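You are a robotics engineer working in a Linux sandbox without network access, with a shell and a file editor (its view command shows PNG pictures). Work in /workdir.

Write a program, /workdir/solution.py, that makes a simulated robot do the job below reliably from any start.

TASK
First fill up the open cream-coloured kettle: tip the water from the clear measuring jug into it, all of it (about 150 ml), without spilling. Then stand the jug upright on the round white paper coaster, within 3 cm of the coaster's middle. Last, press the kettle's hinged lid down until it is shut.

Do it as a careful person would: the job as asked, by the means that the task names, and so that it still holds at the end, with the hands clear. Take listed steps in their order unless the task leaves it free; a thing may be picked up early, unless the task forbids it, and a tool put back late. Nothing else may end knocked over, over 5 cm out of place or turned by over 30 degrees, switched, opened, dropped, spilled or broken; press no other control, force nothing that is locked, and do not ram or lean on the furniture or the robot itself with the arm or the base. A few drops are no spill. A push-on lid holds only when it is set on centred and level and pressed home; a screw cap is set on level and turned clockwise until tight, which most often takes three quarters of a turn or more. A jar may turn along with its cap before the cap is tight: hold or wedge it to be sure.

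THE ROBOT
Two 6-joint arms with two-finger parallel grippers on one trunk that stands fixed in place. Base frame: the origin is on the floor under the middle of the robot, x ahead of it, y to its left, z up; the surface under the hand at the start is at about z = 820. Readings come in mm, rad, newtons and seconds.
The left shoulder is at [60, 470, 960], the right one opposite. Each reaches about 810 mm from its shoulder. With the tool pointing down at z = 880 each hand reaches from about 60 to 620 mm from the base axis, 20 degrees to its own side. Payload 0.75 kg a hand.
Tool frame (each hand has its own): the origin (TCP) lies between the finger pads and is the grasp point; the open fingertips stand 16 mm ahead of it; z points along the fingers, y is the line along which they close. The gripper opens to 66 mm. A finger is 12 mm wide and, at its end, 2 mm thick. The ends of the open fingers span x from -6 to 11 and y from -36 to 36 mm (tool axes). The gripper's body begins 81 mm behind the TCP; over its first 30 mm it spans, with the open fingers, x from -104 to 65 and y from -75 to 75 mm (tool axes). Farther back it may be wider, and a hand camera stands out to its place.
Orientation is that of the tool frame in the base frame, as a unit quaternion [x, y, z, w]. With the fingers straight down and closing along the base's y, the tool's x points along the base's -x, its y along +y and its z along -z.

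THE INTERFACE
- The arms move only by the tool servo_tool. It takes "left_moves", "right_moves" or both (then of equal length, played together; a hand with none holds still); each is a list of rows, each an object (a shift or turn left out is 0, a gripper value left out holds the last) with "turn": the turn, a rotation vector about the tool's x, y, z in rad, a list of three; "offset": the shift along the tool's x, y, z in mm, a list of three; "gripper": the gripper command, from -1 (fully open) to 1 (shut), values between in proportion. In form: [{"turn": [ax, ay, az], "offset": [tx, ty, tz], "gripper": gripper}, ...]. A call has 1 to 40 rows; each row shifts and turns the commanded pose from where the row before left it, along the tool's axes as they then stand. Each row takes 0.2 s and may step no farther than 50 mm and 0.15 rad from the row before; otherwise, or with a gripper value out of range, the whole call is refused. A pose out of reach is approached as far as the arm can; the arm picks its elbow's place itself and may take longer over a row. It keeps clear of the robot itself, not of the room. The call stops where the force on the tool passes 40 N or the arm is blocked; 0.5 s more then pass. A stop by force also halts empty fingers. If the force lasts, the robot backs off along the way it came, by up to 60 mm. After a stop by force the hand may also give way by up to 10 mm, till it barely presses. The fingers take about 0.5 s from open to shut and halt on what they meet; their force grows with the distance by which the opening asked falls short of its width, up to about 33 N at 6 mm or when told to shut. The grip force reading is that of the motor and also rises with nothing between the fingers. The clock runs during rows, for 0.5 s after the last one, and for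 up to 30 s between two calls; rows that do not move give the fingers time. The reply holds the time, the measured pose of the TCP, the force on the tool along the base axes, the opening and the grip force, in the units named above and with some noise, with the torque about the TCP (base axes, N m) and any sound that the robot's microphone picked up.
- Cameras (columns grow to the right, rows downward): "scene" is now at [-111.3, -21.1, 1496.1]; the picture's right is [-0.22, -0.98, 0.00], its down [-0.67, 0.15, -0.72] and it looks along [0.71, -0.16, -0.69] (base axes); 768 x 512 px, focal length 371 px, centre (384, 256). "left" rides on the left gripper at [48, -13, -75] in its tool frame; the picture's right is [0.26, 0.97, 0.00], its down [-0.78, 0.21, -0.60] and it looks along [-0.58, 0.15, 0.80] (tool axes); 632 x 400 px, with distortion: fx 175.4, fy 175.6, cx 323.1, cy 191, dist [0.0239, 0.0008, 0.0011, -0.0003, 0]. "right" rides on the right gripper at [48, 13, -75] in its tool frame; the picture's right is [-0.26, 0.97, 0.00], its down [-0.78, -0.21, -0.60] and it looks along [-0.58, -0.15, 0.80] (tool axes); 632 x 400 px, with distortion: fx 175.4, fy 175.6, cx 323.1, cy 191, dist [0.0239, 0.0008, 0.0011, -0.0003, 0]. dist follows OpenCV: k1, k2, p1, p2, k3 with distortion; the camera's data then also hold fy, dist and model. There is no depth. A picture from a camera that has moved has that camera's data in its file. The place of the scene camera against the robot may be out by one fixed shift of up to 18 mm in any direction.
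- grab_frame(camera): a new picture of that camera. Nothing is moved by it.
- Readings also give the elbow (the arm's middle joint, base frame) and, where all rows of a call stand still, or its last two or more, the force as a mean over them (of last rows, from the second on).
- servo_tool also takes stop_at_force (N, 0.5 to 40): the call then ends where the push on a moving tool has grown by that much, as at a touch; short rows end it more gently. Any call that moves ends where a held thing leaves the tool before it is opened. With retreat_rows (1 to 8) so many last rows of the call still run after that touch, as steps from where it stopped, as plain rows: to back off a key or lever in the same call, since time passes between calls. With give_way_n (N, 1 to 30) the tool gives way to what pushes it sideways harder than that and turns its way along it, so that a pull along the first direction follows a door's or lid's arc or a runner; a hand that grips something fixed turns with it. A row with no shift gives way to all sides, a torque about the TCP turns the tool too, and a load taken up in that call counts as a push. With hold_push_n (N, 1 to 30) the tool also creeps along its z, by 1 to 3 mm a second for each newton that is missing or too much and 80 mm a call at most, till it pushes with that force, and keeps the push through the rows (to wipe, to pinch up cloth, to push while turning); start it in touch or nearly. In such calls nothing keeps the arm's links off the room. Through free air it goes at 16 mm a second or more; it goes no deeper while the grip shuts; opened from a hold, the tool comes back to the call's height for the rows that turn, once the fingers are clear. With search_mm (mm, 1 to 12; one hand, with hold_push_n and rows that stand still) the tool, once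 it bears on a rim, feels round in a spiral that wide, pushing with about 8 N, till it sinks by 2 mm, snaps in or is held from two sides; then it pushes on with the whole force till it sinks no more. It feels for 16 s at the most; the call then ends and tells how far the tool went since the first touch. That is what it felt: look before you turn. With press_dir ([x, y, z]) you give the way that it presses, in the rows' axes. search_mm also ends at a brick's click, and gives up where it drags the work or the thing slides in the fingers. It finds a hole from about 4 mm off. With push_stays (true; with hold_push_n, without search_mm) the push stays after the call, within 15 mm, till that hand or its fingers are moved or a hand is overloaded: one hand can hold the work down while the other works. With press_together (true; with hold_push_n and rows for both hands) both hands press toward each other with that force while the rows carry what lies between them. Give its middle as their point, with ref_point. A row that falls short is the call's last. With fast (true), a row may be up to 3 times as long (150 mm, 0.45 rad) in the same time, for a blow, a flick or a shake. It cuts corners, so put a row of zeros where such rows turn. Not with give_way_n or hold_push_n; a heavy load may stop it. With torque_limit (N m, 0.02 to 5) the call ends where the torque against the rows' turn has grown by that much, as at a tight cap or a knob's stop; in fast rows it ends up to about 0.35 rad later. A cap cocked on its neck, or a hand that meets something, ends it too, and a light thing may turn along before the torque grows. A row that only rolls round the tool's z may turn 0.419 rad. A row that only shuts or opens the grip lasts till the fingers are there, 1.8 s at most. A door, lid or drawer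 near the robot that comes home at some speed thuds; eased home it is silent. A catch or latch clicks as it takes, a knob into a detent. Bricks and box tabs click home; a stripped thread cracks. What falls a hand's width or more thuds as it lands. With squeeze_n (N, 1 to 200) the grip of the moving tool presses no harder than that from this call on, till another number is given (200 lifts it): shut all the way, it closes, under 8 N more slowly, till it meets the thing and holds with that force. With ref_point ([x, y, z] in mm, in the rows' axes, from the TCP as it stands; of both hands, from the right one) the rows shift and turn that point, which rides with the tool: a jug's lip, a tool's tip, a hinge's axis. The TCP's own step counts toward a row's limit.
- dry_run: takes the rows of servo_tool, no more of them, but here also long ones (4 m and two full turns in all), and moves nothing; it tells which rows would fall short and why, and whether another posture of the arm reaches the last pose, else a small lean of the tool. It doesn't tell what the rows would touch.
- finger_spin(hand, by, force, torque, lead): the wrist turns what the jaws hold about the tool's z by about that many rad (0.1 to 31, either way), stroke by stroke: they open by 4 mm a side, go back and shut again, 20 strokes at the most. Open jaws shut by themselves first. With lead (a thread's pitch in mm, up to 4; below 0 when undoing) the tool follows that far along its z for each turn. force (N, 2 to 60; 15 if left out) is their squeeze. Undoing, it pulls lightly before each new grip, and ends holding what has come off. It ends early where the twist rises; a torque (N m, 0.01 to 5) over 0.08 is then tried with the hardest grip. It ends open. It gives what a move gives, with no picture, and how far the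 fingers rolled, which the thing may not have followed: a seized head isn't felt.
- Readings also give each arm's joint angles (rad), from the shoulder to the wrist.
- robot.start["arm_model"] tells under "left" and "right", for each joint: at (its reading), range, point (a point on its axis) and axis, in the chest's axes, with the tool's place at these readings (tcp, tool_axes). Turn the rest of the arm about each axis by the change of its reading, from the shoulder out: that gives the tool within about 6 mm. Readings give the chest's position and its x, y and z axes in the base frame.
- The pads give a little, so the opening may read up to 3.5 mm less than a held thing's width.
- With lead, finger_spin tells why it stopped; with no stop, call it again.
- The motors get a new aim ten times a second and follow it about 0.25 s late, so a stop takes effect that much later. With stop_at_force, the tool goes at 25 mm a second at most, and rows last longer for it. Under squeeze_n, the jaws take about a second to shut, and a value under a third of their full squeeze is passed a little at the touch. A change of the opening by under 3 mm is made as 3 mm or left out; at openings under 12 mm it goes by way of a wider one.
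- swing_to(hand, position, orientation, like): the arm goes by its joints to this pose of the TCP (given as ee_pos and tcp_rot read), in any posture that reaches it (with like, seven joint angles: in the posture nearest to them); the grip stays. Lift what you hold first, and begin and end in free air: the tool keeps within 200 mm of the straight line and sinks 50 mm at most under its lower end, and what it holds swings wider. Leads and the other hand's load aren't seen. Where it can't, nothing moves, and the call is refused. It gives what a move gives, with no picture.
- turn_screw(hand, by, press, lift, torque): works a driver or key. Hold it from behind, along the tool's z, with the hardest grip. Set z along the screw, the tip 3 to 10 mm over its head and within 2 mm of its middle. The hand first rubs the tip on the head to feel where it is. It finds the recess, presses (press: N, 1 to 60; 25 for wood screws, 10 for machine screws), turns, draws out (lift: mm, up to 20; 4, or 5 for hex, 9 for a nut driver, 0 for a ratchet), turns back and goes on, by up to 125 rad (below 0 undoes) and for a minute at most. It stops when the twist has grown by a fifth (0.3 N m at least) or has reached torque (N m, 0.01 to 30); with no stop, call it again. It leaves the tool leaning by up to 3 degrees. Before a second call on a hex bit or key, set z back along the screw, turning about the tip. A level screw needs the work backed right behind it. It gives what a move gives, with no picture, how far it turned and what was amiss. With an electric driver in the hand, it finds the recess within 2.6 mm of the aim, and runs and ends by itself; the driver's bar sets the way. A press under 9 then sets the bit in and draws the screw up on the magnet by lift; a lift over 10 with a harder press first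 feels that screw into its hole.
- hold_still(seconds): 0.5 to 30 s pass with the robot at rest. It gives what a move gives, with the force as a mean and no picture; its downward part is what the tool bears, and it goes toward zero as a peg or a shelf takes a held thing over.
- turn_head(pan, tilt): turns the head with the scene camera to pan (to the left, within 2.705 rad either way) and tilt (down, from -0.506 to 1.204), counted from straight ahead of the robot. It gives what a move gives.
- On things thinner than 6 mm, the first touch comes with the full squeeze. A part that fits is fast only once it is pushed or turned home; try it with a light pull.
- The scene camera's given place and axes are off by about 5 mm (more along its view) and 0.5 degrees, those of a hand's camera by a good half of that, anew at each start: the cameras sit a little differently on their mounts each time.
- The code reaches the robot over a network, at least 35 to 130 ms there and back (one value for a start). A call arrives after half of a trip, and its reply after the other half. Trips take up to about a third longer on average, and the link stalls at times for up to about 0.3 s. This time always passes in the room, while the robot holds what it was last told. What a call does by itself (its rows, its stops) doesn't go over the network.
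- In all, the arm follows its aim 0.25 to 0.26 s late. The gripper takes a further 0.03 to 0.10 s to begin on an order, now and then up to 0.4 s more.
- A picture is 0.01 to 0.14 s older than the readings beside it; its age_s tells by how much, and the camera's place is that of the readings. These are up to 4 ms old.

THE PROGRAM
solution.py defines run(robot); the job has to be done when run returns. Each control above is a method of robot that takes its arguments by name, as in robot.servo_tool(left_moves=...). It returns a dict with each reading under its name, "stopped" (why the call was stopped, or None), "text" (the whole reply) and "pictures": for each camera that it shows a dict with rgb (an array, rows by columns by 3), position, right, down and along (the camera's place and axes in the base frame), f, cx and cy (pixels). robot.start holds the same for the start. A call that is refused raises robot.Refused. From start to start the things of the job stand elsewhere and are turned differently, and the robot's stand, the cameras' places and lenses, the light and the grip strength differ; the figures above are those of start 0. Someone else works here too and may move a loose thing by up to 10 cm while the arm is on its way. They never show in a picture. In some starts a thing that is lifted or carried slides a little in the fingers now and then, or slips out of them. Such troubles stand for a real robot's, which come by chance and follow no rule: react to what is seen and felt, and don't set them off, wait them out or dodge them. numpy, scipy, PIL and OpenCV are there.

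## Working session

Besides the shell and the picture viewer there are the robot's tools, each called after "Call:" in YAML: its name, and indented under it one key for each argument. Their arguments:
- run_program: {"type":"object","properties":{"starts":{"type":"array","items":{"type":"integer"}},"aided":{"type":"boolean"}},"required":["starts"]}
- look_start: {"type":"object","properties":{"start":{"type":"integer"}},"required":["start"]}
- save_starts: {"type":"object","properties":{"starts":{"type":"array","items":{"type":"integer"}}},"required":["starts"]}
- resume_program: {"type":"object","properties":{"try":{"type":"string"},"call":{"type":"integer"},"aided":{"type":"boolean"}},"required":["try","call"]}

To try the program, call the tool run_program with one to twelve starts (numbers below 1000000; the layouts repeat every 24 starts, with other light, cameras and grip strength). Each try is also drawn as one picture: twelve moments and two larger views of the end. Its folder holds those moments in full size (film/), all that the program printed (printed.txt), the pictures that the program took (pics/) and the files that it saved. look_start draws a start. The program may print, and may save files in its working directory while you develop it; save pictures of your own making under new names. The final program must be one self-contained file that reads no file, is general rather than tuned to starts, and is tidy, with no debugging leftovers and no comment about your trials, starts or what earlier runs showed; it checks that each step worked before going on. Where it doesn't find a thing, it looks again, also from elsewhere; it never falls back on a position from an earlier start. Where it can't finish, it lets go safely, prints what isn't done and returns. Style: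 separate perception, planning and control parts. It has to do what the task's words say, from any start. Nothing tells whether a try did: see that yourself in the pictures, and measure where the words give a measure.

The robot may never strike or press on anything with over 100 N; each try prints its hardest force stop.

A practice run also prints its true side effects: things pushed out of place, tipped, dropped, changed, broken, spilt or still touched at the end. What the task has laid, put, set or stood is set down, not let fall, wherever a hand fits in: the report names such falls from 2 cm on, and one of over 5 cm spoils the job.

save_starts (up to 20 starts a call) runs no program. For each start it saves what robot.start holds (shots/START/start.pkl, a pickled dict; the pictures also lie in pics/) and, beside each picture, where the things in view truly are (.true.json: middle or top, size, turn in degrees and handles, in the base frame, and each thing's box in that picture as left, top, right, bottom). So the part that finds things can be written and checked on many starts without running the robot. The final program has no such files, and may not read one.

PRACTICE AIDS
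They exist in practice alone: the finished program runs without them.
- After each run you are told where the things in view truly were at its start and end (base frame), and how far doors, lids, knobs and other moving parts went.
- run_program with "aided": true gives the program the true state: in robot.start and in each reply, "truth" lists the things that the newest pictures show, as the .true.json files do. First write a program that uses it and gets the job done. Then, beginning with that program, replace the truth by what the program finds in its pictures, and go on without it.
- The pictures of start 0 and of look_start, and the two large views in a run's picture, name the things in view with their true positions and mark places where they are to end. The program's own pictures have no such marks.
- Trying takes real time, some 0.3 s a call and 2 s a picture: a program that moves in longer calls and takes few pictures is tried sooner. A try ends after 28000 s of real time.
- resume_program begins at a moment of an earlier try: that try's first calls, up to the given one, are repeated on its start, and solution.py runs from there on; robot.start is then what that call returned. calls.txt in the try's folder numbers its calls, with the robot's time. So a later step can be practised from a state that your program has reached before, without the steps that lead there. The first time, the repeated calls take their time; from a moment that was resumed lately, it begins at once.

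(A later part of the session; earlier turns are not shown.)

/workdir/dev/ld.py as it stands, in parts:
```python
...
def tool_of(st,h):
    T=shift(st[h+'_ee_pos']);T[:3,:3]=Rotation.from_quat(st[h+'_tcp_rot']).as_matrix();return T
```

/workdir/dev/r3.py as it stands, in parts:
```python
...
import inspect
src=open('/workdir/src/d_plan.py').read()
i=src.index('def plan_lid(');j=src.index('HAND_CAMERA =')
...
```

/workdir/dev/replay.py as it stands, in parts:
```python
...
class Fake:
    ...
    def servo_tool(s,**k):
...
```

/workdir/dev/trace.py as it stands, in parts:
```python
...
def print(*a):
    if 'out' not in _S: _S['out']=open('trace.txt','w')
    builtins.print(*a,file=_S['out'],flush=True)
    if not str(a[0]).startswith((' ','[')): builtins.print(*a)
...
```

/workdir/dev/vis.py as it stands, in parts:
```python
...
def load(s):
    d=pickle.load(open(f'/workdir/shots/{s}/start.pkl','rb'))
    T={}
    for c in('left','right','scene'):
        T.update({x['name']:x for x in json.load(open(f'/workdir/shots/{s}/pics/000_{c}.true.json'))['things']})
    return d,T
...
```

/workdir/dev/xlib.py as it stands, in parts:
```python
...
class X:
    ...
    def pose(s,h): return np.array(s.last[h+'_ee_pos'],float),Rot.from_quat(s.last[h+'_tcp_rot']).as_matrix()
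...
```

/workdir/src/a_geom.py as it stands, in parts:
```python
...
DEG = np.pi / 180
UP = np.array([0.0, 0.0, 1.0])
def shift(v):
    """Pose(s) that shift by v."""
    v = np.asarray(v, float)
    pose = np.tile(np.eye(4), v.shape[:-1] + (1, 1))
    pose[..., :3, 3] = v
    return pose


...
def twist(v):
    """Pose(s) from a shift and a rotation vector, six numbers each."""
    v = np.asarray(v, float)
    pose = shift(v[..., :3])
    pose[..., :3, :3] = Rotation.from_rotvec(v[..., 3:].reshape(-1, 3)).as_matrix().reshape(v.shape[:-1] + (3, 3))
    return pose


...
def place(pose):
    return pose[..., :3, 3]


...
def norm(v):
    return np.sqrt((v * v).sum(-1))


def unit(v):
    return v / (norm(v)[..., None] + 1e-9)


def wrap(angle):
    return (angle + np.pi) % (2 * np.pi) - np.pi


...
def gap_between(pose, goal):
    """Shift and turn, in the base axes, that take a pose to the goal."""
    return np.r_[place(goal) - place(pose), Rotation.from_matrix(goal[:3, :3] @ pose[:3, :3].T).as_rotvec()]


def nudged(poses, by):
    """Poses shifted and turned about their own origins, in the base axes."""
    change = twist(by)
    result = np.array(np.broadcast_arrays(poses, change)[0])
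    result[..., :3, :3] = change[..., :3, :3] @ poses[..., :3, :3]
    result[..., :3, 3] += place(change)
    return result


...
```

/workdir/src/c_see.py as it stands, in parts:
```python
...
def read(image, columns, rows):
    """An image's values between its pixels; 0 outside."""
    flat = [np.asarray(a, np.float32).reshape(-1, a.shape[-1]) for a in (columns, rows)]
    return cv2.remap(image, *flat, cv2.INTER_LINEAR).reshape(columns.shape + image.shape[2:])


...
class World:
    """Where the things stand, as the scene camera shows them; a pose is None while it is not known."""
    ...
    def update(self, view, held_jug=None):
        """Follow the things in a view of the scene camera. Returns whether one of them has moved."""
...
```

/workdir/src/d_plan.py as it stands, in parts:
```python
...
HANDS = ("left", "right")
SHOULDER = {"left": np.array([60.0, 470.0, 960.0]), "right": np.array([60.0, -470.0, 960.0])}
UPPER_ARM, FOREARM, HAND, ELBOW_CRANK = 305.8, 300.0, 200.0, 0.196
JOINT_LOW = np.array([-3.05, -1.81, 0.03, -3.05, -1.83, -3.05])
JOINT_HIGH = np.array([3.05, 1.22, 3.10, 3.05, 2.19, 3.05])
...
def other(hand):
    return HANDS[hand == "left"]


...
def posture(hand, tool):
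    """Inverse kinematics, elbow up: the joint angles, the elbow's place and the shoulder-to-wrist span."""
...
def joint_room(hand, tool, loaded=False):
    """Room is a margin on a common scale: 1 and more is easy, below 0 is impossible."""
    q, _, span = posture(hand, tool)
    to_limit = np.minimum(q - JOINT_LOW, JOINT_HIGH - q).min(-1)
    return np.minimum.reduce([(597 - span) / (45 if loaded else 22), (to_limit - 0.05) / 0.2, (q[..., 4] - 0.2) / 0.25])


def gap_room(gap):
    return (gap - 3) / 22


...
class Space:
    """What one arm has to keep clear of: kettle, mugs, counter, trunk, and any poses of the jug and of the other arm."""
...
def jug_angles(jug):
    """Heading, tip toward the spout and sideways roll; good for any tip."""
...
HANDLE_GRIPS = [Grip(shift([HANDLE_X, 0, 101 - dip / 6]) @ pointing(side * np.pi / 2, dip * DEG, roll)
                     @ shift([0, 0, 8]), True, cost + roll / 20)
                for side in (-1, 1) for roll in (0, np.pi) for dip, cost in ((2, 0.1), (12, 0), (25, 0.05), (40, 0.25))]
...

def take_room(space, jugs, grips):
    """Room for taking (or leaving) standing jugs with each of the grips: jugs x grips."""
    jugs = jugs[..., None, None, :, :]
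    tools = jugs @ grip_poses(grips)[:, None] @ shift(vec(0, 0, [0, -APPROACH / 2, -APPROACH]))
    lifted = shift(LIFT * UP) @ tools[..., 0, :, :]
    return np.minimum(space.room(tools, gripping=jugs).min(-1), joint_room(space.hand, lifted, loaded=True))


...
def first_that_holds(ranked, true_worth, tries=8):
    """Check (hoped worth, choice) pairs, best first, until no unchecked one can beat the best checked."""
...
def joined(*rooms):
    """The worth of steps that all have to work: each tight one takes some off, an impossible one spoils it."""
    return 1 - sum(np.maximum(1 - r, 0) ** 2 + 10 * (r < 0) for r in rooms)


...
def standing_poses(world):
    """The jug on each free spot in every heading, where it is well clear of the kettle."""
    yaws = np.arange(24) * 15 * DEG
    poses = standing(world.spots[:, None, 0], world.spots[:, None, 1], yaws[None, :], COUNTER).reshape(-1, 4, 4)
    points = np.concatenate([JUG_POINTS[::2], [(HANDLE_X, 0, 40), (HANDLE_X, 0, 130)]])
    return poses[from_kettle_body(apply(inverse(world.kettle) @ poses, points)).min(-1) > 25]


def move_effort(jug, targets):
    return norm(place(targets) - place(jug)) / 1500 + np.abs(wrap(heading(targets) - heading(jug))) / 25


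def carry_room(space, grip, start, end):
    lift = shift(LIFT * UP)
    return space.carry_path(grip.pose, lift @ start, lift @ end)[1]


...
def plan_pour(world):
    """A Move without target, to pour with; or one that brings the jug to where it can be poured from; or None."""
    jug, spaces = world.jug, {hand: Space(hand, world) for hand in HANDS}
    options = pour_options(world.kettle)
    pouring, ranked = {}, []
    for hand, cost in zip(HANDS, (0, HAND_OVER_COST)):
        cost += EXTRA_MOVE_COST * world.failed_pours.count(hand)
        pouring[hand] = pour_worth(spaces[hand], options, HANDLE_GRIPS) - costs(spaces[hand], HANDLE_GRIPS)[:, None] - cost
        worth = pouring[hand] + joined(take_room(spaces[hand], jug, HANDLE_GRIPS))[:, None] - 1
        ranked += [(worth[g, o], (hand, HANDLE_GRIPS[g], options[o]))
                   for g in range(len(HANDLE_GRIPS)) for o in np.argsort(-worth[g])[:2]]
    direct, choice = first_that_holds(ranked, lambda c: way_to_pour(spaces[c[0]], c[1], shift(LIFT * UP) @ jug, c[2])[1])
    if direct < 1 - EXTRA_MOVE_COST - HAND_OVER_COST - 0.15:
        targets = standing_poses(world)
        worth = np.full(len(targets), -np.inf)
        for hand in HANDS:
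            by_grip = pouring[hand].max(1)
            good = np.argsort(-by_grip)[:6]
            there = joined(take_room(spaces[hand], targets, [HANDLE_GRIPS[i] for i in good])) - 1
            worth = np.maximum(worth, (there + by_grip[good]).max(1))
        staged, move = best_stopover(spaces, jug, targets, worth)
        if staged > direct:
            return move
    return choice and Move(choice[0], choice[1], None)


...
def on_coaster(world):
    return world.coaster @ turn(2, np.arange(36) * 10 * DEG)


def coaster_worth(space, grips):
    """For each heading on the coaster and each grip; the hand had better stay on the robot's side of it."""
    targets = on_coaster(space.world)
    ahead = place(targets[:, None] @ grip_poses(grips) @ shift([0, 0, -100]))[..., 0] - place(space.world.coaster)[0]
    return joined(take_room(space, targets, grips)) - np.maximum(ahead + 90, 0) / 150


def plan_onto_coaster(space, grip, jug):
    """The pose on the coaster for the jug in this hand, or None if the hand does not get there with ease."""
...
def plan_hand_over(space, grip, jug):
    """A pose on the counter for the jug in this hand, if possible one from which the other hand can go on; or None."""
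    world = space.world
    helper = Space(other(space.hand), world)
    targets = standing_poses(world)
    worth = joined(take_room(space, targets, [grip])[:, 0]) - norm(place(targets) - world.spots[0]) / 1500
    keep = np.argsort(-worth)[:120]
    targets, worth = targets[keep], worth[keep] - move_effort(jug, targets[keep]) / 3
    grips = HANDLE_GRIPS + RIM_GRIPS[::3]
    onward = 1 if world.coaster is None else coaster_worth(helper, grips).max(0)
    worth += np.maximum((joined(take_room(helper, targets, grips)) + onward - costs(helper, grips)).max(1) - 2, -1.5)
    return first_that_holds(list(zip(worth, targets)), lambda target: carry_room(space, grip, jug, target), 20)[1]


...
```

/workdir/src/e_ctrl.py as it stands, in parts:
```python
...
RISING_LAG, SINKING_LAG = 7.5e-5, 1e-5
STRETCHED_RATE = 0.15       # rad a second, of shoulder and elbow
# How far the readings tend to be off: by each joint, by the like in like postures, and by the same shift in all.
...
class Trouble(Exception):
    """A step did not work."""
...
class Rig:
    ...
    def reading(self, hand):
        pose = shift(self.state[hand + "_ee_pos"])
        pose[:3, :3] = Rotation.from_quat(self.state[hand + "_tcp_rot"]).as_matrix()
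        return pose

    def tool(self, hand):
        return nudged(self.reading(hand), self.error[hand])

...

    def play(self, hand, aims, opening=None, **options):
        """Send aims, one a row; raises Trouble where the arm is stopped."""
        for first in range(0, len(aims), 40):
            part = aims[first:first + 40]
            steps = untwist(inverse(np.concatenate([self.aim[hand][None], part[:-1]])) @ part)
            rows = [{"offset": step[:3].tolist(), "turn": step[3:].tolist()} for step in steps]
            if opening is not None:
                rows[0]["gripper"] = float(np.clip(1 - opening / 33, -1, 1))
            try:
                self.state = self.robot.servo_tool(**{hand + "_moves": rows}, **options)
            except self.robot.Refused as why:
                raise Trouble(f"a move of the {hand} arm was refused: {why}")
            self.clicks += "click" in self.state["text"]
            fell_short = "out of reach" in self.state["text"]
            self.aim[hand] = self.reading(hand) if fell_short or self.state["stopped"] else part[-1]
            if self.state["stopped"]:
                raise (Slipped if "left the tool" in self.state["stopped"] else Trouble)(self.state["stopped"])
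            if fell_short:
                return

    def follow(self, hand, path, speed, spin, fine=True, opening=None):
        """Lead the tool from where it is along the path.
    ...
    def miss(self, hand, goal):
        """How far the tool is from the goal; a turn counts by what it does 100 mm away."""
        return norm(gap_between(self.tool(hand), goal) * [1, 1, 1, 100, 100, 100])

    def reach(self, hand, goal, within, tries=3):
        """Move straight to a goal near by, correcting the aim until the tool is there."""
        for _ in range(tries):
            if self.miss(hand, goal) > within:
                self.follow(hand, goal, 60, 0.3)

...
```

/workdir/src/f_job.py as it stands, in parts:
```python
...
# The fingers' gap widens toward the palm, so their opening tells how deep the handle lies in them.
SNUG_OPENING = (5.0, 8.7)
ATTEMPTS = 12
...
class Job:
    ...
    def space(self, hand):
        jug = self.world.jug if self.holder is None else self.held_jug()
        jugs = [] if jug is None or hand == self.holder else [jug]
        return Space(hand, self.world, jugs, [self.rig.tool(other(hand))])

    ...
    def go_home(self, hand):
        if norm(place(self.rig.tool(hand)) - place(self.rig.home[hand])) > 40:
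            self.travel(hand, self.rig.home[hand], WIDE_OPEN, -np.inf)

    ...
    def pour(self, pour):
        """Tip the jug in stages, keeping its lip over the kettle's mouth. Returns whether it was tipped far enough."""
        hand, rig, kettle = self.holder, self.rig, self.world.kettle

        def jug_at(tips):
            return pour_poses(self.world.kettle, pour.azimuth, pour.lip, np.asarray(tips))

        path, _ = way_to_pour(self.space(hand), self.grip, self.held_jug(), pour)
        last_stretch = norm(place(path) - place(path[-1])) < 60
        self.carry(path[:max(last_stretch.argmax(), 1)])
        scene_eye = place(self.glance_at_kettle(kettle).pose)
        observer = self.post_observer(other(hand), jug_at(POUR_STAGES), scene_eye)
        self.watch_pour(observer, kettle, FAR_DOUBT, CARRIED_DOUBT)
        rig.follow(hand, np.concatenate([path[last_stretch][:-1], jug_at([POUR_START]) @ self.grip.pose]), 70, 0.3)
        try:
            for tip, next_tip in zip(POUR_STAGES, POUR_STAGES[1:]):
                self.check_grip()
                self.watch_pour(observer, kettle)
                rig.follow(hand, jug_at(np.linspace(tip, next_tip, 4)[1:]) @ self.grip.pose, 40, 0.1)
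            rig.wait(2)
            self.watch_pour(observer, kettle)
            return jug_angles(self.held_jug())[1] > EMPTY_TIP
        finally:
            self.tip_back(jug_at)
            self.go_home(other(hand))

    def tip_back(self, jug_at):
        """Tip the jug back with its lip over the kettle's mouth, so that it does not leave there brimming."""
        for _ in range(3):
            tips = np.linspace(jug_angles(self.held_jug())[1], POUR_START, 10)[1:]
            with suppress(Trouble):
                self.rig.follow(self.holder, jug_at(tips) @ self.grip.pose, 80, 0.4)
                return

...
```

```bash
cd /workdir && cp -r src src_v021 && python3 - <<'E'
def sub(f,a,b):
    s=open(f).read(); assert s.count(a)==1,(f,a,s.count(a)); open(f,'w').write(s.replace(a,b))
P,C,J='src/d_plan.py','src/e_ctrl.py','src/f_job.py'
sub(P,'''    """Room is a margin on a common scale: 1 and more is easy, below 0 is impossible."""
    q, _, span = posture(hand, tool)
    to_limit = np.minimum(q - JOINT_LOW, JOINT_HIGH - q).min(-1)
    return np.minimum.reduce([(597 - span) / (45 if loaded else 22), (to_limit - 0.05) / 0.2, (q[..., 4] - 0.2) / 0.25])
''','''    """Room is a margin on a common scale: 1 and more is easy, below 0 is impossible.

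    With the wrist straight, or right over the shoulder, the arm could flip into another posture."""
    q, _, span = posture(hand, tool)
    to_limit = np.minimum(q - JOINT_LOW, JOINT_HIGH - q).min(-1)
    outreach = norm((place(tool) - HAND * tool[..., :3, 2] - SHOULDER[hand])[..., :2])
    return np.minimum.reduce([(597 - span) / (45 if loaded else 22), (to_limit - 0.05) / 0.2,
                              (q[..., 4] - 0.2) / 0.25, (outreach - 70) / 45])
''')
sub(P,"@ shift([0, 0, 8]), True","@ shift([0, 0, 5]), True")
sub(P,'''def take_room(space''','''def set_down_lean(grip):
    """How to lean a jug that has turned in the fingers, so that the hand is level and clears the counter."""
    along = grip.pose[:3, 2]
    return twist(np.r_[0, 0, 0, unit(np.cross(UP, along)) * max(np.arcsin(along[2]), 0)])


def take_room(space''')
sub(P,'''    targets = on_coaster(space.world)
    worth = coaster_worth(space, [grip])[:, 0] - move_effort(jug, targets) / 3
''','''    lean = set_down_lean(grip)
    targets = on_coaster(space.world) @ lean
    worth = coaster_worth(space, [grip._replace(pose=lean @ grip.pose)])[:, 0] - move_effort(jug, targets) / 3
''')
sub(P,'''    targets = standing_poses(world)
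    worth = joined(take_room(space, targets, [grip])[:, 0]) - norm(place(targets) - world.spots[0]) / 1500
''','''    targets, lean = standing_poses(world), set_down_lean(grip)
    worth = joined(take_room(space, targets @ lean, [grip])[:, 0]) - norm(place(targets) - world.spots[0]) / 1500
''')
sub(P,'''    return first_that_holds(list(zip(worth, targets)), lambda target: carry_room(space, grip, jug, target), 20)[1]
''','''    ranked = list(zip(worth - worth.max(), targets @ lean))
    return first_that_holds(ranked, lambda target: carry_room(space, grip, jug, target), 20)[1]
''')
sub(C,'''    def play(self, hand, aims, opening=None, **options):
        """Send aims, one a row; raises Trouble where the arm is stopped."""
''','''    def move(self, hand, aim, control, **arguments):
        """Call a control that moves one arm toward an aim. Returns whether it was in reach."""
        try:
            self.state = control(**arguments)
        except self.robot.Refused as why:
            raise Trouble(f"a move of the {hand} arm was refused: {why}")
        self.clicks += "click" in self.state["text"]
        in_reach = "out of reach" not in self.state["text"]
        self.aim[hand] = aim if in_reach and not self.state["stopped"] else self.reading(hand)
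        if self.state["stopped"]:
            raise (Slipped if "left the tool" in self.state["stopped"] else Trouble)(self.state["stopped"])
        return in_reach

    def tangled(self, hand):
        """Whether the arm has got into another posture than the one that is planned with."""
        joints = np.delete(self.state[hand + "_joint angles"], 2)
        return np.abs(wrap(joints - posture(hand, self.reading(hand))[0])).max() > 0.5

    def swing_home(self, hand):
        start = self.robot.start
        self.move(hand, self.home[hand], self.robot.swing_to, hand=hand, position=start[hand + "_ee_pos"],
                  orientation=start[hand + "_tcp_rot"], like=start[hand + "_joint angles"])

    def play(self, hand, aims, opening=None):
        """Send aims, one a row; raises Trouble where the arm is stopped or falls far short."""
''')
sub(C,'''            try:
                self.state = self.robot.servo_tool(**{hand + "_moves": rows}, **options)
            except self.robot.Refused as why:
                raise Trouble(f"a move of the {hand} arm was refused: {why}")
            self.clicks += "click" in self.state["text"]
            fell_short = "out of reach" in self.state["text"]
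            self.aim[hand] = self.reading(hand) if fell_short or self.state["stopped"] else part[-1]
            if self.state["stopped"]:
                raise (Slipped if "left the tool" in self.state["stopped"] else Trouble)(self.state["stopped"])
            if fell_short:
                return
''','''            if not self.move(hand, part[-1], self.robot.servo_tool, {hand + "_moves": rows}):
                if apart(self.reading(hand), aims[-1]) > FAR_SHORT:
                    raise Trouble(f"the {hand} arm does not get to where it is sent")
                return
''')
sub(C,"def move(self, hand, aim, control, **arguments):","def move(self, hand, aim, control, arguments):")
sub(C,'''self.robot.swing_to, hand=hand, position=start[hand + "_ee_pos"],
                  orientation=start[hand + "_tcp_rot"], like=start[hand + "_joint angles"])''','''self.robot.swing_to,
                  {"hand": hand, "position": start[hand + "_ee_pos"], "orientation": start[hand + "_tcp_rot"],
                   "like": start[hand + "_joint angles"]})''')
sub(C,'''        """How far the tool is from the goal; a turn counts by what it does 100 mm away."""
        return norm(gap_between(self.tool(hand), goal) * [1, 1, 1, 100, 100, 100])
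''','''        return apart(self.tool(hand), goal)
''')
sub(C,'''STRETCHED_RATE = 0.15 ''','''FAR_SHORT = 45.0            # an arm that ends this far from an aim out of reach has failed in its move
STRETCHED_RATE = 0.15 ''')
sub('src/a_geom.py','''def nudged(''','''def apart(pose, goal):
    """How far a pose is from the goal; a turn counts by what it does 100 mm away."""
    return norm(gap_between(pose, goal) * [1, 1, 1, 100, 100, 100])


def nudged(''')
sub(J,'''        if norm(place(self.rig.tool(hand)) - place(self.rig.home[hand])) > 40:
''','''        if self.rig.tangled(hand):
            self.rig.swing_home(hand)
        elif norm(place(self.rig.tool(hand)) - place(self.rig.home[hand])) > 40:
''')
sub(J,'''            self.tip_back(jug_at)
            self.go_home(other(hand))
''','''            self.tip_back(jug_at)
''')
sub(J,"SNUG_OPENING = (5.0, 8.7)","SNUG_OPENING = (5.4, 8.7)")
E
cd dev; cat feas.py; OMP_NUM_THREADS=1 python3 - <<'E'
from ld import *
d,gp,J,R=pickle.load(open('/tmp/s321.pkl','rb'))
w=World(); w.__dict__.update(d); g=HANDLE_GRIPS[1]._replace(pose=gp)
sp=Space('left',w,[],[R])
for t in plan_onto_coaster(sp,g,J),plan_hand_over(sp,g,J): print(np.round(place(t)),np.array(jug_angles(t))/DEG,take_room(sp,t,[g]))
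E
```

```text
from ld import *
def gi(g): return [i for i,x in enumerate(HANDLE_GRIPS+RIM_GRIPS) if x is g][0]
def sp(h,J,g): return int(posture(h,J@g.pose)[2].max())
def ds(J): return (place(J)[:2].round().tolist(),round(heading(J)/DEG))
for s in map(int,sys.argv[1:] or range(24)):
  st=vis.load(s)[0];t=time.time();out=[];v=View(st["pictures"]["scene"]);w=World();w.update(v);w.chart_counter(v);out.append('%d spots %d mugs'%(len(w.spots),len(w.mugs)))
  if w.coaster is None: out.append('no coaster');w.coaster=shift(layout(s)[2])
  try:
    p=plan_pour(w)
    if p.target is not None:
        out.append(f'STAGE {p.hand} g{gi(p.grip)} {ds(w.jug)}->{ds(p.target)} sp {sp(p.hand,w.jug,p.grip)},{sp(p.hand,p.target,p.grip)}');w.jug=p.target;p=plan_pour(w)
    h,g,_=p;S=Space(h,w);J=w.jug;JL=shift(LIFT*UP)@J;po=choose_pour(S,g,JL);ww=pour_worth(S,[po],[g])[0,0]
    P0=pour_poses(w.kettle,po.azimuth,po.lip,POUR_TIPS)[0]
    path,room=S.carry_path(g.pose,JL,P0)
    out.append(f'pour {h} g{gi(g)} take {take_room(S,J,[g])[0]:.1f} w{ww:.2f} m{po.margin:.0f} route {room:.1f} sp {sp(h,J,g)},{sp(h,pour_poses(w.kettle,po.azimuth,po.lip,POUR_TIPS),g)}')
    tg=plan_onto_coaster(S,g,P0)
    if tg is None:
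        tg=plan_hand_over(S,g,P0);out.append(f'down {ds(tg)}');w.jug=tg
        m=plan_to_coaster(w);out.append(f'{m.hand} g{gi(m.grip)} {ds(m.target)} take {take_room(Space(m.hand,w),np.array([tg,m.target]),[m.grip])[:,0].round(1)} sp {sp(m.hand,tg,m.grip)},{sp(m.hand,m.target,m.grip)}');w.jug=m.target
    else: out.append(f'coaster {ds(tg)} {take_room(S,tg,[g])[0]:.1f} sp {sp(h,tg,g)}');w.jug=tg
    c=plan_lid(w,{h:tool_of(st,h) for h in HANDS});out.append('lid '+c[0])
  except Exception as e: out.append(repr(e))
  print(s,' | '.join(out),round(time.time()-t,1),flush=True)
[564. 236. 820.] [19.99761166  0.04386819  6.19628808] [0.53134191]
[407. 161. 820.] [-15.00238834   0.04386819   6.19628808] [0.53134191]
```

```bash
cd /workdir/dev && OMP_NUM_THREADS=1 python3 - <<'E' &
from ld import *
worst=[]
for f in sorted(glob.glob('../runs/01[578]*/log.pkl')+glob.glob('../runs/02*/log.pkl')):
    L=pickle.load(open(f,'rb')); m=0
    for n,t,k,d in L:
        if 'left_ee_pos' in d:
            for h in HANDS: m=max(m,np.abs(wrap(np.delete(d[h+'_joint angles'],2)-posture(h,tool_of(d,h))[0])).max())
    worst.append((round(m,2),f[8:-8]))
print(sorted(worst)[::-1][:6])
print(max(np.abs(wrap(np.delete(d[h+'_joint angles'],2)-posture(h,tool_of(d,h))[0])).max() for s in range(40) for d in [vis.load(s)[0]] for h in HANDS), min(joint_room(h,tool_of(vis.load(s)[0],h)) for s in range(40) for h in HANDS))
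E
OMP_NUM_THREADS=1 python3 feas.py | cut -c1-250; wait
```

```text
[(np.float64(3.14), '022_start323'), (np.float64(3.14), '020_start2410'), (np.float64(3.14), '018_start2423'), (np.float64(3.14), '018_start2407'), (np.float64(3.14), '018_start2404'), (np.float64(3.14), '017_start834167')]
0.00990390278945208 -0.2680146267599679
python3.13: can't open file '/workdir/feas.py': [Errno 2] No such file or directory
```

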